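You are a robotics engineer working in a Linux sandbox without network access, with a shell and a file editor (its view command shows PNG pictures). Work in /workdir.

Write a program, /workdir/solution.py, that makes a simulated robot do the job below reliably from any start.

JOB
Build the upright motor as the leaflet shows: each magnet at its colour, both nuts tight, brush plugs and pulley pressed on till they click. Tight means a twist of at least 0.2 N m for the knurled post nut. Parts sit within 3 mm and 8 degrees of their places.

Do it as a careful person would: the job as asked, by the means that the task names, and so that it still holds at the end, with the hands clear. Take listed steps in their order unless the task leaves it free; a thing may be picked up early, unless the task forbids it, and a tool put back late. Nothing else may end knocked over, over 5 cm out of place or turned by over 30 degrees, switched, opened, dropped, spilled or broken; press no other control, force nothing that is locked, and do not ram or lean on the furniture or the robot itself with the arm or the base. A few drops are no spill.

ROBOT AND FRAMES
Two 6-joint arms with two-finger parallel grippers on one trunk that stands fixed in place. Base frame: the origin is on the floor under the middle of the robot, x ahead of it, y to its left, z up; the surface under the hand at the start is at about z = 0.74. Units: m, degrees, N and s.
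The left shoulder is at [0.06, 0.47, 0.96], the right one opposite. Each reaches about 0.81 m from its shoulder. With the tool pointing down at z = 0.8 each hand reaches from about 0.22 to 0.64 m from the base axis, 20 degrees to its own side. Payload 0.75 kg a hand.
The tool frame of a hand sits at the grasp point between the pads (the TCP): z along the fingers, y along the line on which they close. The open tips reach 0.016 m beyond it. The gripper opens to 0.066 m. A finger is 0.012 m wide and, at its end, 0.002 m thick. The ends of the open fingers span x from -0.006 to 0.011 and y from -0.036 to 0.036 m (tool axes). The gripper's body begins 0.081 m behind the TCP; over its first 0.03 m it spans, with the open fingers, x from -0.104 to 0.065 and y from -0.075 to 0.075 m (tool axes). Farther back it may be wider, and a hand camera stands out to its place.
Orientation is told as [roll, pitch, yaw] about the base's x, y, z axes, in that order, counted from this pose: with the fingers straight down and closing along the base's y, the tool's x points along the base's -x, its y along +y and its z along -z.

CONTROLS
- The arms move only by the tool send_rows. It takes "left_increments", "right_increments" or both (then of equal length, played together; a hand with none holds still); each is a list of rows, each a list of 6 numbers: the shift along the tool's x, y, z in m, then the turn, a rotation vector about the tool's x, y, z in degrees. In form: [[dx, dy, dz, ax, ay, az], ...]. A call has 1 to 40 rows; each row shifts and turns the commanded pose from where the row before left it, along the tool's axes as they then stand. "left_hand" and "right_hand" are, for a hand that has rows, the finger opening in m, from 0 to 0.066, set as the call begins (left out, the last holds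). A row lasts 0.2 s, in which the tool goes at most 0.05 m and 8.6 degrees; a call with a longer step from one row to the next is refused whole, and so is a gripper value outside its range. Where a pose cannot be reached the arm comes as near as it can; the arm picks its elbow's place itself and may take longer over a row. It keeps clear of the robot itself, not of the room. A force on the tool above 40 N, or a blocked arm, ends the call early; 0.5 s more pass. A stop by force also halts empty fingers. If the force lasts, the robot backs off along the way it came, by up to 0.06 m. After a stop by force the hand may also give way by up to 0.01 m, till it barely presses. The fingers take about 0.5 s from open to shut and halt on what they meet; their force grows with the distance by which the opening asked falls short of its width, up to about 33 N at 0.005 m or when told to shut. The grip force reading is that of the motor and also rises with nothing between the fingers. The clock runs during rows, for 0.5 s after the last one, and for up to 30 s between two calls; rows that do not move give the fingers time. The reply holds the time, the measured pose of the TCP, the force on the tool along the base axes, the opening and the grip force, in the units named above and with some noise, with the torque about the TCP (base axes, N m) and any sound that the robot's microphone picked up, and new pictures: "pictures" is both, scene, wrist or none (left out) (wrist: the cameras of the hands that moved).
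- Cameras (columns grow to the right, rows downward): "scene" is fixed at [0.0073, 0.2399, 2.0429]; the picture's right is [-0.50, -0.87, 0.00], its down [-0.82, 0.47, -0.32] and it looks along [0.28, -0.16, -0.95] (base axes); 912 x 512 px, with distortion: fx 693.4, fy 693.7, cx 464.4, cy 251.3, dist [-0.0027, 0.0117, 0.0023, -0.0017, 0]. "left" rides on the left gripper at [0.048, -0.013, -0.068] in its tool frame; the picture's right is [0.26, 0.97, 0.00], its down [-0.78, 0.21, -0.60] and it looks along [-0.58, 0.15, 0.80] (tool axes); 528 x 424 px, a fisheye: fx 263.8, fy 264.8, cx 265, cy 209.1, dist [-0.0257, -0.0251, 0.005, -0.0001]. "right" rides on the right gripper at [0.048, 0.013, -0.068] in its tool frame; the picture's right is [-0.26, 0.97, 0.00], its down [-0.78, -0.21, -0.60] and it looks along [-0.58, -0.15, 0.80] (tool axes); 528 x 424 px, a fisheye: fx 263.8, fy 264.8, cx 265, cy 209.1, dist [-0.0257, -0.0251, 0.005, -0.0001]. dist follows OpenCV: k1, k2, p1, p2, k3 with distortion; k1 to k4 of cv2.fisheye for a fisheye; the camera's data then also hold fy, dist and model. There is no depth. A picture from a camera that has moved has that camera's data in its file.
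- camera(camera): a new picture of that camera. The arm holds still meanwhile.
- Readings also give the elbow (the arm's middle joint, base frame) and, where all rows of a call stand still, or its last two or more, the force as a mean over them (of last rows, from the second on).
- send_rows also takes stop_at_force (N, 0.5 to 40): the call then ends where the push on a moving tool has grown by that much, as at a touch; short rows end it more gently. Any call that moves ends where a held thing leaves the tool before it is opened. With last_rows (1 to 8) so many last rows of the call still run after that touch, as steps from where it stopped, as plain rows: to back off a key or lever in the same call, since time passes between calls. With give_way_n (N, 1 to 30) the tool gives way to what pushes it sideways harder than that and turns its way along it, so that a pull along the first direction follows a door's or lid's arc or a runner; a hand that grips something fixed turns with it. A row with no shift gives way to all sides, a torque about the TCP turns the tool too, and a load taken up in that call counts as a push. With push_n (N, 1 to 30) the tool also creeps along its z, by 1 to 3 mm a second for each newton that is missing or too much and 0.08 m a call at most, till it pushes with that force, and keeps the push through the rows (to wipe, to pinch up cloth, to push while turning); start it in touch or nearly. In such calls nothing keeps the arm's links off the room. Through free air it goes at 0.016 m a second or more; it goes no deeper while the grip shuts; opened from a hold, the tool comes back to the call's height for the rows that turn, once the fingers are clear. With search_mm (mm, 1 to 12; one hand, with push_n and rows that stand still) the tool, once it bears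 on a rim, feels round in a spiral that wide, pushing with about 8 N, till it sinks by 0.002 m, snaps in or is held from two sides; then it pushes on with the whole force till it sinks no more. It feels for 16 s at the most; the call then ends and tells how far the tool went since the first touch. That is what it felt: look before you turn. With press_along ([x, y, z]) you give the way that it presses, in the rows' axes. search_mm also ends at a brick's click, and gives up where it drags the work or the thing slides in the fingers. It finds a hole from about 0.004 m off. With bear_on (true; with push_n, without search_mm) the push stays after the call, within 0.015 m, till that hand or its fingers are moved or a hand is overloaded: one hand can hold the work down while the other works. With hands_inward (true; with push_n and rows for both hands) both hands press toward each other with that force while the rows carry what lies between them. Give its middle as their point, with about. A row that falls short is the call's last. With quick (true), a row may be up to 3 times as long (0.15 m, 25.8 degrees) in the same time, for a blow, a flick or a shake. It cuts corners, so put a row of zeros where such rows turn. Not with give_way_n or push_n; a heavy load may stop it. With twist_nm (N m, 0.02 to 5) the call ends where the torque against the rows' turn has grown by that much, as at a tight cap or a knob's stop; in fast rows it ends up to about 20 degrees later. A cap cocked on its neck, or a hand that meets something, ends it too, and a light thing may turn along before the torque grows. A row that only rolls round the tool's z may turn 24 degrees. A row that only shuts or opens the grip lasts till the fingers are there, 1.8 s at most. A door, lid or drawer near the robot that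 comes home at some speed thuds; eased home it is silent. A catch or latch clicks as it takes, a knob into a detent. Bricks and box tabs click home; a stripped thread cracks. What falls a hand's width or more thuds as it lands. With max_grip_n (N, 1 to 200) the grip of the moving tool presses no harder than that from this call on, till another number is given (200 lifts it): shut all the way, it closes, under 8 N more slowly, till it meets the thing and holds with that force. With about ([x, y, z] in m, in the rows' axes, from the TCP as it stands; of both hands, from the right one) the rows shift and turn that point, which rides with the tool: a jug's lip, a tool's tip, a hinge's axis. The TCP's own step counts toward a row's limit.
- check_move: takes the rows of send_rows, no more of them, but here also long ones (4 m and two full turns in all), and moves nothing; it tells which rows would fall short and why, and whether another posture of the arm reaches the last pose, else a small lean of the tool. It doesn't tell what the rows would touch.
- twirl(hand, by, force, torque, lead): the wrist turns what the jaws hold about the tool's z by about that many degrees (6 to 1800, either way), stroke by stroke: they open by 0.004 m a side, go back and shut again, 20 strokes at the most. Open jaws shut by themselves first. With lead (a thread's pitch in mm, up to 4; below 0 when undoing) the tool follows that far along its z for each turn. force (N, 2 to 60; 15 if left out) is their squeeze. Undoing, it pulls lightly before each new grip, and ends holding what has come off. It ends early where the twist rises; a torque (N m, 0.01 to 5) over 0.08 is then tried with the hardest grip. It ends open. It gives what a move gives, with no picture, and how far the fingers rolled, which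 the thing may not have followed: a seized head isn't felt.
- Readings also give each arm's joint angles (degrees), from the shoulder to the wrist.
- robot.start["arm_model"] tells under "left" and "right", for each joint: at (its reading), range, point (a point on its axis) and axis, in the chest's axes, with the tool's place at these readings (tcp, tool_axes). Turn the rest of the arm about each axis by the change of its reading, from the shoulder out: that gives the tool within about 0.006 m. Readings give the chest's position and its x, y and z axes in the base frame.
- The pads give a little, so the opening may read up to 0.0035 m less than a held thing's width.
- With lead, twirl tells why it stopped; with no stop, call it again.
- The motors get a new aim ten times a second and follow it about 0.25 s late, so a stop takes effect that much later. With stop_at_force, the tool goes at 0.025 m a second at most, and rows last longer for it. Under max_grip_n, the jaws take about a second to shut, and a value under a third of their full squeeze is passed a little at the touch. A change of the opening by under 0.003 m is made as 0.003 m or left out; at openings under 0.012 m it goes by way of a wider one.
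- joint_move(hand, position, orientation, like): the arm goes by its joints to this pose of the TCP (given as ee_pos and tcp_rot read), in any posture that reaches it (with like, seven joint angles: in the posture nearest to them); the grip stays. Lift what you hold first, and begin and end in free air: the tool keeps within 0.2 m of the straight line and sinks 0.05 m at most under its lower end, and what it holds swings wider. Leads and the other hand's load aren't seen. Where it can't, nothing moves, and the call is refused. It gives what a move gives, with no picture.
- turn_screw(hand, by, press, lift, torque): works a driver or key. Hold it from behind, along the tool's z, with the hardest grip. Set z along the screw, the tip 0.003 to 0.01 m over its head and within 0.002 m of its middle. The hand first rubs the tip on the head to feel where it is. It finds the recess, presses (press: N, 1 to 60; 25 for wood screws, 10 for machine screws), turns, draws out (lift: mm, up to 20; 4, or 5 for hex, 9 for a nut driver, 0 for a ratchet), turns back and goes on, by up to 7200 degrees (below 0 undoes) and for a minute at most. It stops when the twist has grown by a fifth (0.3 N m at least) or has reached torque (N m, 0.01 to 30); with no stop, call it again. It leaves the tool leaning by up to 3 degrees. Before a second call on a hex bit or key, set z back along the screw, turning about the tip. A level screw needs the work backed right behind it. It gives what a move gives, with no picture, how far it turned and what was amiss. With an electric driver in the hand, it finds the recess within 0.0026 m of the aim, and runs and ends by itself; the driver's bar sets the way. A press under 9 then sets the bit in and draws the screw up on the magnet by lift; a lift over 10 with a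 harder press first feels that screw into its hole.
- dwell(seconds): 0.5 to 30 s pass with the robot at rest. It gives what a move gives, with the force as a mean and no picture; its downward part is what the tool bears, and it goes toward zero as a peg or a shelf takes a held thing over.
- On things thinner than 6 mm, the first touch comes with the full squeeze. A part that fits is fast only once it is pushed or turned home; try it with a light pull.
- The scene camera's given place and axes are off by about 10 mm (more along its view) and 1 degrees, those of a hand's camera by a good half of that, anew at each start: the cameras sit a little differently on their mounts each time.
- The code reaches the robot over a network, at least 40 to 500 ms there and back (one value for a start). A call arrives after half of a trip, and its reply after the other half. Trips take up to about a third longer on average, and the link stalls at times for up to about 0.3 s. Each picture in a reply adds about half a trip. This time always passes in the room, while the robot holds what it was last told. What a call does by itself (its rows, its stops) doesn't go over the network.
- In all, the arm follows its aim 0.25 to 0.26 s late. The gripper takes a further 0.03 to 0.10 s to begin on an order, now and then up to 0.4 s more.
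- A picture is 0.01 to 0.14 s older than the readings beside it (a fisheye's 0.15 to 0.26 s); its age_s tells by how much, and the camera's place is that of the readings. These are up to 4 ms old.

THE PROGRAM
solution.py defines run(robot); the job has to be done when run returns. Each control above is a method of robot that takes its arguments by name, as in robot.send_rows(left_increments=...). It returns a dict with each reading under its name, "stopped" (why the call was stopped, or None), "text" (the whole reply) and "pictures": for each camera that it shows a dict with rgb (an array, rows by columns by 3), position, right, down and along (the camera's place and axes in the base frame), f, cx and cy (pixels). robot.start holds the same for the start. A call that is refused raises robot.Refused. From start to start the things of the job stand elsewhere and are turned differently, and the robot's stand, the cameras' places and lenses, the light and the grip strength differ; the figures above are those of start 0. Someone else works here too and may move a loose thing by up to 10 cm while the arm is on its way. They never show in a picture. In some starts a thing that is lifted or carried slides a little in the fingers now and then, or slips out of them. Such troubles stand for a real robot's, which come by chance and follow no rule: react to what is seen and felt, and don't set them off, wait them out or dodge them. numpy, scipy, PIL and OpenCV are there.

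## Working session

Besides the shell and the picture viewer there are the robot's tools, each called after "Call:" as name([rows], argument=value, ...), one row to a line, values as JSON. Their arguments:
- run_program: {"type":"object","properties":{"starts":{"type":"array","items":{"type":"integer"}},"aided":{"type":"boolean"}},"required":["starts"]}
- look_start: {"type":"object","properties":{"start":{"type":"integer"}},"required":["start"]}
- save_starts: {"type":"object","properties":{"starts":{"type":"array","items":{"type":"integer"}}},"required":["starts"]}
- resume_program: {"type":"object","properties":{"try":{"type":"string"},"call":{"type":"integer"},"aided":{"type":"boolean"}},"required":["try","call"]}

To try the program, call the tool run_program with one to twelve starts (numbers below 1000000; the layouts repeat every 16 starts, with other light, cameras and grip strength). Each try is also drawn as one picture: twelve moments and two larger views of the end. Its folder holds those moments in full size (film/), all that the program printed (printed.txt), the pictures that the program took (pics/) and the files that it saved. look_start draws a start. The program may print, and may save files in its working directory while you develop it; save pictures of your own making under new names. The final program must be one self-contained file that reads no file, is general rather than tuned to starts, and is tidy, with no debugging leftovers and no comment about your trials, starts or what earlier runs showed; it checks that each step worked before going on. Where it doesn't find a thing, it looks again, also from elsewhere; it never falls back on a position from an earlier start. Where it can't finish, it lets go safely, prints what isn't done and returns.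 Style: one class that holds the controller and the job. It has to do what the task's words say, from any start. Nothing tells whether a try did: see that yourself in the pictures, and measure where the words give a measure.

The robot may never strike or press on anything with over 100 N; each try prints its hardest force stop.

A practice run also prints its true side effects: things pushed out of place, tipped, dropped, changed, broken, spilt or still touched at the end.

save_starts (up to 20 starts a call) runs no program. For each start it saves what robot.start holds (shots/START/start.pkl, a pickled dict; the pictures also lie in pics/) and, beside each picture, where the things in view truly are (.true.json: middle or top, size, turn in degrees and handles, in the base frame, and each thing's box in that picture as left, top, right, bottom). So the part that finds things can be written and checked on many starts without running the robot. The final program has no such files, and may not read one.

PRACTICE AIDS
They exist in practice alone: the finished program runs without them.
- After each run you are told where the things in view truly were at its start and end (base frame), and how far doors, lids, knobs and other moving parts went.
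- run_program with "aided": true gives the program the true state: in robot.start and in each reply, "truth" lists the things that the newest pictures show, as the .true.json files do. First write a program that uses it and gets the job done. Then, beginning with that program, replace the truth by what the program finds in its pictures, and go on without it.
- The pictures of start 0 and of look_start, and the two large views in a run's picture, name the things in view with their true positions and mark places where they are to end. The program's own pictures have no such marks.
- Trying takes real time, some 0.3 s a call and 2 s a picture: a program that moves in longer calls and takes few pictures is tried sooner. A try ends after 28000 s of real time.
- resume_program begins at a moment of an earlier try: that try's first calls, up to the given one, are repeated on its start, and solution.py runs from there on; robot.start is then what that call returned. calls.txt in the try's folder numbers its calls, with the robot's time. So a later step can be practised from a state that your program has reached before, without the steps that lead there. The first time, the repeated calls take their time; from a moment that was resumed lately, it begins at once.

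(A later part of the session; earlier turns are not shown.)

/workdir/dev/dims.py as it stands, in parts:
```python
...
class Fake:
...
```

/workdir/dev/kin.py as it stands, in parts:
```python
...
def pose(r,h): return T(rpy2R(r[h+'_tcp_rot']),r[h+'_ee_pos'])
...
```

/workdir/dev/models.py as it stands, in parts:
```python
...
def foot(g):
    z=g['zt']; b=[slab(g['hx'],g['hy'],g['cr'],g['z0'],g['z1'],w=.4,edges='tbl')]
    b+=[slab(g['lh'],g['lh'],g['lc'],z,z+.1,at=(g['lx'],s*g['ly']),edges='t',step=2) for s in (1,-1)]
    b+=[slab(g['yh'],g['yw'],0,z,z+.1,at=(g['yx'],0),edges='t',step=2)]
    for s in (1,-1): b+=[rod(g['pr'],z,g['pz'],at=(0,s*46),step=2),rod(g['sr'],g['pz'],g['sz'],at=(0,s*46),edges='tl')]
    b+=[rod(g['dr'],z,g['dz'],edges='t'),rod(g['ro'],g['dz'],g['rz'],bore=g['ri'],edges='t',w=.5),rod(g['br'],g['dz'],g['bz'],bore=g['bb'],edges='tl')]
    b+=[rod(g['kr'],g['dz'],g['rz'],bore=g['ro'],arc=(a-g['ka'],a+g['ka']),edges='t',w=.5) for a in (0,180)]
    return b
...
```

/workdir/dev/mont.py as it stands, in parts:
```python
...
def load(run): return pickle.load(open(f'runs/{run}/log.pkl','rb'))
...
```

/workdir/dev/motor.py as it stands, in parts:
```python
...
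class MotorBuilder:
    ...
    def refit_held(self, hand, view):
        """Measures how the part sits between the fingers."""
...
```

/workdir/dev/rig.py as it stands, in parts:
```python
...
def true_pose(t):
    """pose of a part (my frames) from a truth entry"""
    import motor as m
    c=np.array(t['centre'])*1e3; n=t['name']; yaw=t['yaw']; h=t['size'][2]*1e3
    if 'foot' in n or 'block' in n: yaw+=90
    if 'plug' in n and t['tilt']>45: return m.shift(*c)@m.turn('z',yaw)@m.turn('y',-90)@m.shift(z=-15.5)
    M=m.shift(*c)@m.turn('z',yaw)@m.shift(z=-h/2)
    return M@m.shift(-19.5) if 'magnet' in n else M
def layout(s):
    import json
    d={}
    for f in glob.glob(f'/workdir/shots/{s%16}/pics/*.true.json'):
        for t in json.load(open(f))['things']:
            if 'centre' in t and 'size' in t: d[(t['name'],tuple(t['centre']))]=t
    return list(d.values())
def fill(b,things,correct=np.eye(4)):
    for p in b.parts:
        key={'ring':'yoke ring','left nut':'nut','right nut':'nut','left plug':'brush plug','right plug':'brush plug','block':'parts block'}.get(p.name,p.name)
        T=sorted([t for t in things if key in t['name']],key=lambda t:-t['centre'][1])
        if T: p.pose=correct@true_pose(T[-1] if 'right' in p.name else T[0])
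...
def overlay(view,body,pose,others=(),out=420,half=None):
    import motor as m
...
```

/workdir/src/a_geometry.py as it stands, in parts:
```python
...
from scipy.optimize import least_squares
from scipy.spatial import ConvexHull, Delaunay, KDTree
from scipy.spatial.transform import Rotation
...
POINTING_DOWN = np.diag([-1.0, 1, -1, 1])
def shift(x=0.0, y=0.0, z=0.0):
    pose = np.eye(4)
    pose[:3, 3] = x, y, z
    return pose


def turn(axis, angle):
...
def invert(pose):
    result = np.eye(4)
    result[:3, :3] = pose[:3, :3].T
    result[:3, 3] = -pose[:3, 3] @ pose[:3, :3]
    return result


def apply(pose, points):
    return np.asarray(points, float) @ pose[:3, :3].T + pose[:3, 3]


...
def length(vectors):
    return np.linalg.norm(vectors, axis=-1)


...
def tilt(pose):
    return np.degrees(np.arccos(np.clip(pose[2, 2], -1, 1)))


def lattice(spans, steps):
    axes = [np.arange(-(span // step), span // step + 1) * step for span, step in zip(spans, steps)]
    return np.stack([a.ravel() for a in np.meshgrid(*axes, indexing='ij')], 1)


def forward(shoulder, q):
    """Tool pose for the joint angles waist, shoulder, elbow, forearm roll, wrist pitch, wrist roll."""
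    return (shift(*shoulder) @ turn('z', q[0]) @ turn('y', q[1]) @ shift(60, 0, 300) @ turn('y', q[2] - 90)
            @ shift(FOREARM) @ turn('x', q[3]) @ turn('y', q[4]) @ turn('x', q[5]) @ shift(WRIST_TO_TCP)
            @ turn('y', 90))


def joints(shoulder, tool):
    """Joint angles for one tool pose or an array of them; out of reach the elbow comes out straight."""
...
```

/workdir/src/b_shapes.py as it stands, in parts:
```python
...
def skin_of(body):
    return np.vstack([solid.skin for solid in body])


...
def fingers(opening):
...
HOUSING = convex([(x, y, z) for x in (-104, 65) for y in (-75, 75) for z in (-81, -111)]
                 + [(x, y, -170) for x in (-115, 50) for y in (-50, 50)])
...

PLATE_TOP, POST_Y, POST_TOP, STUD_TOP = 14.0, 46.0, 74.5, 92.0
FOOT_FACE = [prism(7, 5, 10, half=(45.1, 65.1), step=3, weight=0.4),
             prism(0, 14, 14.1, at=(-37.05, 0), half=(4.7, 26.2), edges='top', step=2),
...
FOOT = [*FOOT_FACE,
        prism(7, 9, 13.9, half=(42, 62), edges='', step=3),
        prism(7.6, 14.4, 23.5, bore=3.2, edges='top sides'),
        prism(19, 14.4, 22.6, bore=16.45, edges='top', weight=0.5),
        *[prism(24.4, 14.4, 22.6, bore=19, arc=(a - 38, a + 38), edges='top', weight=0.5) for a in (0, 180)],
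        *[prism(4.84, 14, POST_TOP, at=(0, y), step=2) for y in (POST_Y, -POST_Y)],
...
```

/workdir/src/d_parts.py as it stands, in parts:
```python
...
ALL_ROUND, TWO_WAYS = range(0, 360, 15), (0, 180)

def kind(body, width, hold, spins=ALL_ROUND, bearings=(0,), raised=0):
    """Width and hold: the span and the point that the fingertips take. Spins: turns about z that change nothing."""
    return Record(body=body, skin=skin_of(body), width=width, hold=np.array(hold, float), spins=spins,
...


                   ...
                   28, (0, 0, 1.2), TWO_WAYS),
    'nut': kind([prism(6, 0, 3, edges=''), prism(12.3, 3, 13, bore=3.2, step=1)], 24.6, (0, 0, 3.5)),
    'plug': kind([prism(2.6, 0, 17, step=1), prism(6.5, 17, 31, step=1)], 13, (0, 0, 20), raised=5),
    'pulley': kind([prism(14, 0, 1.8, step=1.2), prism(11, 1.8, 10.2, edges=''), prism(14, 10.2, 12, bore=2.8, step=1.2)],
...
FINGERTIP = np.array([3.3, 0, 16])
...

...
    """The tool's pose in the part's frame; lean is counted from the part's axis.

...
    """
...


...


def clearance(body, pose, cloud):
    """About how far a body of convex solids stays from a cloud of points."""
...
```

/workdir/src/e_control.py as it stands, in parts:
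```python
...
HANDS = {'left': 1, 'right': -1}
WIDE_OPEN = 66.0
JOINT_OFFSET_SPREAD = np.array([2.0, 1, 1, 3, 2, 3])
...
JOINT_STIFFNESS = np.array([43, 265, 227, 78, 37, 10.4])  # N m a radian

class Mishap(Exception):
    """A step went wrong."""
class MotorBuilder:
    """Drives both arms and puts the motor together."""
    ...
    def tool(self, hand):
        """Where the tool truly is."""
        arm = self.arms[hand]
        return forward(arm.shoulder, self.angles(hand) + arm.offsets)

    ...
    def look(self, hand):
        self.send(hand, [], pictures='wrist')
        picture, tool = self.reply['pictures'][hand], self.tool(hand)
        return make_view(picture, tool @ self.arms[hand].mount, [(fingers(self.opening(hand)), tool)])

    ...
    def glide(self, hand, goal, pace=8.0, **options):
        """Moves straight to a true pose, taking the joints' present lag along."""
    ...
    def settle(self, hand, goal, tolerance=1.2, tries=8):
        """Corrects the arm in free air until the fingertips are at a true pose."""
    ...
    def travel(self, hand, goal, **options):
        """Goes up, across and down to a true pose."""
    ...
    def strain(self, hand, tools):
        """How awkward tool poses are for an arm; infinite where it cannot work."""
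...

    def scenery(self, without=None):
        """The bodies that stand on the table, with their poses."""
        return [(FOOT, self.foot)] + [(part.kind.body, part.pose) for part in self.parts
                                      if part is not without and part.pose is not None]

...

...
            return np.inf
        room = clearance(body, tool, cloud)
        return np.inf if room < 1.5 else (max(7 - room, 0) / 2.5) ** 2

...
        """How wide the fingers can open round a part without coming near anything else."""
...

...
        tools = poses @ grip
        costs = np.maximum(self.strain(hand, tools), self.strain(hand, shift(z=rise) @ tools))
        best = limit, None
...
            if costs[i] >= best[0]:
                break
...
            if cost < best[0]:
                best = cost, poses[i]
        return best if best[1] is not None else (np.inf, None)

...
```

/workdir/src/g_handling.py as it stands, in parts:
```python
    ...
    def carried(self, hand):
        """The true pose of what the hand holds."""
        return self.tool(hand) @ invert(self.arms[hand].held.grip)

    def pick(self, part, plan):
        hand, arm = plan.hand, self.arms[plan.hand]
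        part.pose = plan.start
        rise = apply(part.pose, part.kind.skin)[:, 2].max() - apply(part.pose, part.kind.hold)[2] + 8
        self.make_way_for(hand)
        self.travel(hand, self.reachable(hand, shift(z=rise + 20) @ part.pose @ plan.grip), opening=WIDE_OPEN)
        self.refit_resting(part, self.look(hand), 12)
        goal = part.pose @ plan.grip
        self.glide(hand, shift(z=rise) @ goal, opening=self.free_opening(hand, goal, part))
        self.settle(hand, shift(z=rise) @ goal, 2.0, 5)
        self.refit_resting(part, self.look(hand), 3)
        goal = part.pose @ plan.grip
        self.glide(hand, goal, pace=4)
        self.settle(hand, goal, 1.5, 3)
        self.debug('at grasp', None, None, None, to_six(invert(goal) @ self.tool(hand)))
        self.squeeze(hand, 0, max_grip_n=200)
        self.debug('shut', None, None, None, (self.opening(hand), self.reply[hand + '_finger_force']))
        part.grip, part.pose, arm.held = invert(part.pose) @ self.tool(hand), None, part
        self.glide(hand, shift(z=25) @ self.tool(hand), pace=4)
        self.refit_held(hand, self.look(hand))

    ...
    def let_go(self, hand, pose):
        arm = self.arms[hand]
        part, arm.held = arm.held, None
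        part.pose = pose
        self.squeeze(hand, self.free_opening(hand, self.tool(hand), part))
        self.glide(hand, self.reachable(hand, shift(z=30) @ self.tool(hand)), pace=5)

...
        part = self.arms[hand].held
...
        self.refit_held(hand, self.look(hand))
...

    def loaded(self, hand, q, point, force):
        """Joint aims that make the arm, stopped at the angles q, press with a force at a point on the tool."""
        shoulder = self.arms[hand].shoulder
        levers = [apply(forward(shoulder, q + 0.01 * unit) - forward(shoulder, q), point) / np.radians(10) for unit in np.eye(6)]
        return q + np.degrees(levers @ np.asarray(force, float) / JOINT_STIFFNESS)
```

Call:
run_program(starts=[0], aided=true)

```text
start 0: the program ran to its end; ended at 315 s after 98 calls; force stops 0; side effects: none; picture: runs/024_start0/film.png
truly, at the start (base frame, m): steel yoke ring middle [0.431, 0.235, 0.756], turned 164.0 degrees; red magnet middle [0.285, 0.132, 0.759], turned 174.0 degrees; blue magnet middle [0.29, 0.217, 0.759], turned -110.0 degrees; copper armature middle [0.4, -0.154, 0.789], turned 65.0 degrees; white thrust collar middle [0.383, -0.1, 0.744], turned -161.0 degrees; brown bearing bridge middle [0.582, 0.254, 0.744], turned -86.0 degrees; knurled post nut middle [0.24, -0.024, 0.746], turned -50.0 degrees; knurled post nut middle [0.289, -0.122, 0.746], turned 43.0 degrees; black brush plug middle [0.552, 0.074, 0.746], turned 16.0 degrees; black brush plug middle [0.405, -0.055, 0.746], turned 123.0 degrees; yellow drive pulley middle [0.454, -0.106, 0.746], turned -49.0 degrees; motor foot middle [0.4, 0.06, 0.786], turned -90.0 degrees; blue mailer right inner wall middle [0.377, 0.386, 0.741],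 turned to 0.0 degrees (shut 90.0, open 0.0); drilled parts block middle [0.535, -0.04, 0.751], turned -90.0 degrees; blue mailer right wall top middle [0.377, 0.42, 0.741], turned to 0.0 degrees (shut 90.0, open 0.0); blue mailer right outer wall middle [0.377, 0.455, 0.741], turned to 0.0 degrees (shut 90.0, open 0.0)
truly, at the end (base frame, m): steel yoke ring middle [0.431, 0.235, 0.756], turned 164.0 degrees; red magnet middle [0.285, 0.132, 0.759], turned 174.0 degrees; blue magnet middle [0.29, 0.217, 0.759], turned -110.0 degrees; copper armature middle [0.4, -0.154, 0.789], turned 65.0 degrees; white thrust collar middle [0.383, -0.1, 0.744], turned -161.0 degrees; brown bearing bridge middle [0.417, 0.05, 0.819], turned -107.0 degrees; knurled post nut middle [0.289, -0.122, 0.746], turned 43.0 degrees; black brush plug middle [0.552, 0.074, 0.746], turned 16.0 degrees; black brush plug middle [0.405, -0.055, 0.746], turned 123.0 degrees; yellow drive pulley middle [0.454, -0.106, 0.746], turned -49.0 degrees; motor foot middle [0.417, 0.05, 0.786], turned -107.0 degrees; drilled parts block middle [0.535, -0.04, 0.751], turned -90.0 degrees; blue mailer right inner wall middle [0.377, 0.386, 0.741], turned to 0.0 degrees (shut 90.0, open 0.0); blue mailer right wall top middle [0.377, 0.42, 0.741], turned to 0.0 degrees (shut 90.0, open 0.0); leaflet middle [0.753, 0.083, 0.873], turned -84.0 degrees; blue mailer right outer wall middle [0.377, 0.455, 0.741], turned to 0.0 degrees (shut 90.0, open 0.0)
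truly, parts that move: blue mailer right inner wall turns from 90 (shut) to 0 (open) degrees: 0 at the start, 0 to 0 on the way, 0 at the end; blue mailer right wall top turns from 90 (shut) to 0 (open) degrees: 0 at the start, 0 to 0 on the way, 0 at the end; blue mailer right outer wall turns from 90 (shut) to 0 (open) degrees: 0 at the start, 0 to 0 on the way, 0 at the end; blue mailer right lid wing turns from 90 (shut) to 0 (open) degrees: 0 at the start, 0 to 0 on the way, 0 at the end; blue mailer right back ear turns from 90 (shut) to 0 (open) degrees: 0 at the start, 0 to 0 on the way, 0 at the end
checkpoint nut on call 64
[170.0, -170.0] [-48.52  31.65  86.93   2.54  53.78   0.36]
0 (-0.085, 0.38) 24.5 3.4 [] None (0.069, -0.44) [('knu', [0.399, 0.107, 0.835], 146.0), ('mot', [0.399, 0.061, 0.786], -90.0)] [0.3  1.64 2.57]
1 (-0.102, 0.89) 24.0 5.7 [] None (0.03, -0.77) [('knu', [0.398, 0.108, 0.834], -39.0), ('mot', [0.398, 0.062, 0.786], -89.0)] [0.52 1.75 2.75]
2 (-0.065, 0.15) 24.2 3.8 [] None (0.118, -0.72) [('knu', [0.397, 0.108, 0.834], 145.0), ('mot', [0.398, 0.062, 0.786], -89.0)] [-0.72  2.69  3.52]
3 (-0.171, 0.82) 24.0 3.8 [] None (0.114, -0.86) [('knu', [0.398, 0.109, 0.833], -6.0), ('mot', [0.399, 0.063, 0.786], -89.0)] [1.05 3.46 3.25]
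4 (-0.114, 0.16) 23.8 3.6 [] None (0.051, -0.25) [('knu', [0.398, 0.109, 0.833], 157.0), ('mot', [0.399, 0.063, 0.786], -89.0)] [0.27 2.96 4.03]
5 (-0.127, 0.27) 24.7 4.1 [] None (0.056, -0.42) [('knu', [0.399, 0.109, 0.833], -4.0), ('mot', [0.399, 0.063, 0.786], -89.0)] [-0.15  2.62  3.54]
6 (-0.148, 0.4) 0.0 0.0 [] None (0.099, -0.52) [('knu', [0.43, 0.094, 0.833], -3.0), ('mot', [0.417, 0.05, 0.786], -107.0)] [-0.16  3.26  3.48]
7 (-0.144, 0.41) 0.0 6.4 [] None (0.094, -0.76) [('knu', [0.43, 0.094, 0.833], -4.0), ('mot', [0.417, 0.05, 0.786], -107.0)] [1.33 3.62 3.77]
8 (-0.042, 0.22) 0.5 0.1 [] None (0.075, -0.33) [('knu', [0.43, 0.094, 0.833], -4.0), ('mot', [0.417, 0.05, 0.786], -107.0)] [1.34 2.98 3.73]
9 (-0.068, -0.03) 0.0 12.3 [] None (0.057, -0.72) [('knu', [0.43, 0.094, 0.833], -9.0), ('mot', [0.417, 0.05, 0.786], -107.0)] [2.6  3.04 4.33]
10 (-0.043, 0.02) 0.0 6.0 [] None (0.066, -0.46) [('knu', [0.43, 0.094, 0.833], -12.0), ('mot', [0.417, 0.05, 0.786], -107.0)] [3.12 3.93 4.46]
11 (-0.091, 0.19) 0.0 5.5 [] None (0.085, -0.7) [('knu', [0.43, 0.094, 0.833], -16.0), ('mot', [0.417, 0.05, 0.786], -107.0)] [2.71 3.77 4.96]
12 (-0.111, 0.46) 0.0 0.1 [] None (0.099, -0.74) [('knu', [0.43, 0.094, 0.833], -23.0), ('mot', [0.417, 0.05, 0.786], -107.0)] [3.29 3.7  5.07]
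13 (-0.119, 0.15) 0.0 4.9 [] None (0.086, -0.56) [('knu', [0.43, 0.094, 0.832], -27.0), ('mot', [0.417, 0.05, 0.786], -107.0)] [2.95 4.15 5.61]
checkpoint run down call 98
```

```bash
cd /workdir
python3 - <<'EOF'
s=open('src/e_control.py').read()
a=s.index("    def scenery("); 
s=s[:a]+'''    def scenery(self, without=None):
        """The bodies that stand on the table, with their poses."""
        return [(FOOT, self.foot)] + [(part.kind.body, part.pose) for part in self.parts
                                      if part is not without and part.pose is not None]

    def cloud(self, without):
        return np.vstack([apply(pose, skin_of(body)) for body, pose in self.scenery(without)])

    def crowding(self, hand, tool, opening, cloud):
        """The cost of having the hand so near to the table, the robot's own body and other things."""
        arm, body = self.arms[hand], [*fingers(opening), HOUSING]
        as_read = forward(arm.shoulder, joints(arm.shoulder, tool) - arm.offsets)
        points = apply(as_read, np.vstack([skin_of(body[:-1]), HAND_CORNERS]))
        if (((points[:, 0] < DECK_FRONT) & (points[:, 2] < DECK_TOP)).any()
                or apply(tool, skin_of(body[1::2] + body[-1:]))[:, 2].min() < self.table + 9):
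            return np.inf
        room = clearance(body, tool, cloud)
        return np.inf if room < 1.5 else (max(7 - room, 0) / 2.5) ** 2

    def free_opening(self, hand, tool, part):
        """How wide the fingers can open round a part without coming near anything else."""
        cloud = self.cloud(part)
        openings = [min(part.kind.width + spare, WIDE_OPEN) for spare in (26, 20, 15, 11, 8, 5)]
        return min(openings, key=lambda opening: self.crowding(hand, tool, opening, cloud) - opening / 8)

    def best_stance(self, hand, grip, poses, rise, opening, cloud, limit):
        """Of several poses of a part, the one at which the hand works most easily, and its cost."""
        tools = poses @ grip
        costs = np.maximum(self.strain(hand, tools), self.strain(hand, shift(z=rise) @ tools))
        best = limit, None
        for i in np.argsort(costs)[:60]:
            if costs[i] >= best[0]:
                break
            cost = costs[i] + self.crowding(hand, tools[i], opening, cloud)
            if cost < best[0]:
                best = cost, poses[i]
        return best if best[1] is not None else (np.inf, None)

    def plan(self, part, starts, goals, rise):
        """The easiest way to carry a part in one grip from any of the starts to any of the goals, or None."""
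        cloud, ends, best = self.cloud(part), (starts[0], goals[0]), None
        lying = any(tilt(pose) > 45 for pose in ends)
        starts, goals = (equivalents(part.kind, poses) for poses in (starts, goals))
        leans = [side * lean for side in (1, -1) for lean in range(35, 146, 5)] if lying else range(-35, 41, 5)
        grips = [(sum((min(tilt(pose @ grip @ POINTING_DOWN) for pose in equivalents(part.kind, [end])) / 30) ** 2
                      for end in ends) + (lean < 0) / 2, grip)
                 for lean in leans for bearing in part.kind.bearings for grip in [grip_on(part.kind, bearing, lean, lying)]]
        for cost, grip in sorted(grips, key=lambda pair: pair[0]):
            for hand in HANDS:
                limit = best.cost if best else 40
                put, end = self.best_stance(hand, grip, shift(z=3) @ goals, rise, part.kind.width + 5, cloud, limit - cost)
                if end is not None:
                    take, begin = self.best_stance(hand, grip, starts, 40, part.kind.width + 10, cloud, limit - cost - put)
                    if begin is not None:
                        best = Record(hand=hand, grip=grip, start=begin, goal=shift(z=-3) @ end, cost=cost + put + take)
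        return best

    def free_places(self, part, pose):
        """Poses like this one, shifted and turned, on bare table within the area that the parts came from."""
        middle = apply(pose, part.kind.skin.mean(0))
        radius = length(apply(pose, part.kind.skin)[:, :2] - middle[:2]).max()
        spots = self.foot[:2, 3] + lattice((300, 300), (25, 25))
        spots = spots[self.area.find_simplex(spots) >= 0]
        spots = spots[KDTree(self.cloud(part)[:, :2]).query(spots)[0] > radius + 25]
        yaws = (0,) if part.kind.spins is ALL_ROUND and tilt(pose) < 45 else range(0, 360, 15)
        return np.array([shift(*spot) @ turn('z', yaw) @ shift(*-middle[:2]) @ pose for spot in spots for yaw in yaws])

    def route(self, part):
        """The next carry: straight to the seat, or to a place on the table from which that is easier."""
        goal, rise = [self.foot @ part.seat], part.mouths[0][0] - part.seat[2, 3] + 11
        direct = self.plan(part, [part.pose], goal, rise)
        if not direct or direct.cost > 12:
            places = self.free_places(part, part.pose)
            for _ in range(8):
                second = self.plan(part, places, goal, rise) if len(places) else None
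                if not second or direct and direct.cost < second.cost + 5:
                    break
                first = self.plan(part, [part.pose], [second.start], 40)
                if first:
                    return first, False
                places = places[length(places[:, :3, 3] - second.start[:3, 3]) > 50]
        if not direct:
            raise Mishap(f'no arm can take the {part.name} to its place')
        return direct, True

'''
s=s.replace("JOINT_STIFFNESS =","DECK_FRONT, DECK_TOP = 168.0, 862.0\nJOINT_STIFFNESS =")
open('src/e_control.py','w').write(s)

s=open('src/a_geometry.py').read()
s=s.replace("import ConvexHull","import ConvexHull, Delaunay, KDTree")
open('src/a_geometry.py','w').write(s)
s=open('src/b_shapes.py').read()
s=s.replace('''
PLATE_TOP, POST_Y''','''HAND_CORNERS = np.array([(x, side * y, z) for side in (1, -1) for x, y, z in (
    (22, 78, -78), (-22, 78, -78), (76, 25, -58), (76, 25, -105), (-104, 25, -81))], float)

PLATE_TOP, POST_Y''')
open('src/b_shapes.py','w').write(s)

s=open('src/d_parts.py').read()
a=s.index("def grip_on(")
s=s[:a]+'''def grip_on(part_kind, bearing, lean, lying):
    """The tool's pose in the part's frame; lean is counted from the part's axis.

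    A lying part is taken with the fingertips past its widest line.
    """
    depth = 2.2 + 2.8 * np.sin(np.radians(lean)) ** 8 if lying else 0
    hold = part_kind.hold + [0, 0, part_kind.raised * lying]
    return shift(*hold) @ turn('z', bearing) @ turn('y', -lean) @ POINTING_DOWN @ shift(*[0, 0, depth] - FINGERTIP)


def equivalents(part_kind, poses):
    """The poses, with all those that look the same and can be gripped as well."""
    spins = TWO_WAYS if part_kind.spins is ALL_ROUND and tilt(poses[0]) > 45 else part_kind.spins
    return (np.array(poses)[:, None] @ np.array([turn('z', spin) for spin in spins])).reshape(-1, 4, 4)


def clearance(body, pose, cloud):
    """About how far a body of convex solids stays from a cloud of points."""
    local = apply(invert(pose), cloud[length(cloud - pose[:3, 3]) < 200])
    return min((local @ solid.planes[:, :3].T + solid.planes[:, 3]).max(1).min(initial=50) for solid in body)


'''
s=s.replace("bearings=(0,), **more):","bearings=(0,), raised=0):").replace("bearings=bearings, **more)","bearings=bearings, raised=raised)")
s=s.replace("13, (0, 0, 24))","13, (0, 0, 20), raised=5)").replace("24.6, (0, 0, 3))","24.6, (0, 0, 3.5))")
open('src/d_parts.py','w').write(s)

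s=open('src/g_handling.py').read()
s=s.replace("self.free_opening(goal, part)","self.free_opening(hand, goal, part)").replace("self.free_opening(self.tool(hand), part)","self.free_opening(hand, self.tool(hand), part)")
s=s.replace('''    def loaded(''','''    def set_down(self, hand, pose):
        """Puts the held part on the table."""
        part = self.arms[hand].held
        self.travel(hand, shift(z=22) @ pose @ part.grip)
        self.refit_held(hand, self.look(hand))
        self.settle(hand, shift(z=8) @ pose @ part.grip, 2.0, 3)
        self.glide(hand, shift(z=-2.5) @ pose @ part.grip, pace=2)
        self.let_go(hand, shift(*self.carried(hand)[:2, 3] - pose[:2, 3]) @ pose)

    def loaded(''')
open('src/g_handling.py','w').write(s)
s=open('dev/rig.py').read()
s=s.replace("        if T: p.pose=correct@true_pose(T[-1] if 'right' in p.name else T[0])\n","        if T: p.pose=correct@true_pose(T[-1] if 'right' in p.name else T[0])\n    from scipy.spatial import Delaunay\n    b.area=Delaunay([p.pose[:2,3] for p in b.parts if p.pose is not None])\n")
open('dev/rig.py','w').write(s)
EOF
./build; cat > /tmp/plans.py <<'EOF'
from dims import *
import sys
for s in range(16):
    R=Fake(pickle.load(open(f'/workdir/shots/{s}/start.pkl','rb'))); b=MotorBuilder(R); T=layout(s)
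    b.foot=true_pose([t for t in T if 'foot' in t['name']][0]); fill(b,T); out=[]; t0=time.time()
    for p in b.parts[:11]:
        if p.pose is None: out.append('?'); continue
        txt=''
        for k in range(3):
            try: pl,final=b.route(p)
            except Mishap: txt+='FAIL'; break
            txt+=f"{pl.hand[0]}{tilt(pl.goal@pl.grip@POINTING_DOWN):.0f}/{pl.cost:.0f}"+('' if final else '>')
            if final: break
            p.pose=pl.goal
        out.append(txt); p.pose=b.foot@p.seat
    print(s,' '.join(out),f'{time.time()-t0:.0f}s')
EOF
./py /tmp/plans.py
```

```text
0 l0/0 l0/3 l0/3 r20/2 r20/4 l5/1 l0/0 r10/2 l25/4>r50/6 r50/8 r25/2 5s
1 l20/2 l15/9 FAIL l30/3 l25/5 l25/4 l20/3 r15/3 r30/4>r50/6 FAIL r30/3 6s
2 l5/0 l0/3 l0/3 l35/4 l0/1 l0/0 l0/0 l20/3 FAIL r50/9 r40/5 8s
3 l5/0 l15/8>l0/3 l5/4 l5/0 l5/1 l10/1 l10/1 l20/3 FAIL r5/4>l50/7 l30/4 12s
4 l0/0 l0/3 l0/3 l0/0 l15/3 l0/0 l0/0 l10/1 r50/11 FAIL l25/2 7s
5 l5/0 l0/3 l5/5 l10/0 l25/5 l10/1 r35/7 l15/1 r50/6 FAIL r30/4 7s
6 l5/0 l0/3 l10/5 r10/1 l15/2 l10/1 l0/0 r5/0 r50/9 r50/9 r15/1 2s
7 r0/0 r5/5 r10/6 r0/0 r30/6 l30/4 r0/0 r0/0 r25/4>r50/7 r15/1>l50/6 r0/0 6s
8 l15/1 l10/6 l15/9 r0/0 r0/1 l20/2 r10/2 r0/0 l0/7>r45/7 r30/7>l50/6 r5/0 6s
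9 r15/1 r15/8 r0/4 r0/0 r0/1 l40/7 r5/1 r0/0 FAIL r25/3>l50/6 r5/0 8s
10 l20/1 l0/3 l10/6 r10/1 l15/2 l10/1 l20/2 r5/0 r15/1>r50/6 r40/9>l50/7 r15/1 6s
11 l30/3 l0/3 l0/5 l10/0 l5/2 l10/1 l0/0 l25/3 r10/1>r50/6 r50/9 l10/1 3s
12 l25/2 l15/9 r5/4 l25/2 r10/3 FAIL r15/2 r0/0 r35/6>r50/6 r5/2>l50/6 r10/1 7s
13 l5/0 l0/4 l0/5 l10/0 l10/2 FAIL l0/0 l20/3 FAIL FAIL l35/5 10s
14 r15/1 l0/0>r0/3 r10/5 r25/2 r0/1 l30/4 r0/0 r0/1 r5/1 r40/10 r0/0 2s
15 l5/0 l0/3 l5/4 r30/3 l5/2 l10/1 l0/0 l20/3 l35/5>r50/6 FAIL r30/3 9s
```

```bash
cd /workdir && ls && wc -l src/*.py dev/*.py && cat build py show
```

```text
build
dev
pics
py
runs
shots
show
solution.py
src
start0
v
   101 src/a_geometry.py
   173 src/b_shapes.py
   197 src/c_vision.py
    69 src/d_parts.py
   347 src/e_control.py
    73 src/f_seeing.py
   117 src/g_handling.py
    20 dev/bot.py
    46 dev/dims.py
    37 dev/geofit.py
    66 dev/kin.py
    10 dev/models.py
    31 dev/mont.py
  1077 dev/motor.py
    18 dev/plot.py
    74 dev/rig.py
   183 dev/vis.py
  2639 total
#!/bin/bash
cd /workdir; cat src/[a-z]_*.py > dev/motor.py
#!/bin/bash
export PYTHONPATH=$PYTHONPATH:/workdir/dev
export OMP_NUM_THREADS=1 OPENBLAS_NUM_THREADS=1
exec python3 "$@"
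#!/usr/bin/env python3
"""show RUN pattern... : montage of dbg pictures into v/a.png"""
import sys,glob,cv2,numpy as np
run=glob.glob(f'/workdir/runs/{sys.argv[1]}*')[0]; fs=[f for p in sys.argv[2:] for f in sorted(glob.glob(f'{run}/dbg/*{p}*'))] if not sys.argv[2].startswith('p:') else [f for p in sys.argv[2:] for f in sorted(glob.glob(f'{run}/pics/{p[2:]}*.png'))]
ims=[cv2.imread(f) if '/dbg/' in f else cv2.rotate(cv2.imread(f),cv2.ROTATE_180) for f in fs[:12]]; c=min(len(ims),4 if ims[0].shape[1]<500 else 3)
while len(ims)%c: ims.append(ims[0]*0)
cv2.imwrite('/workdir/v/a.png',np.vstack([np.hstack(ims[i:i+c]) for i in range(0,len(ims),c)]))
```

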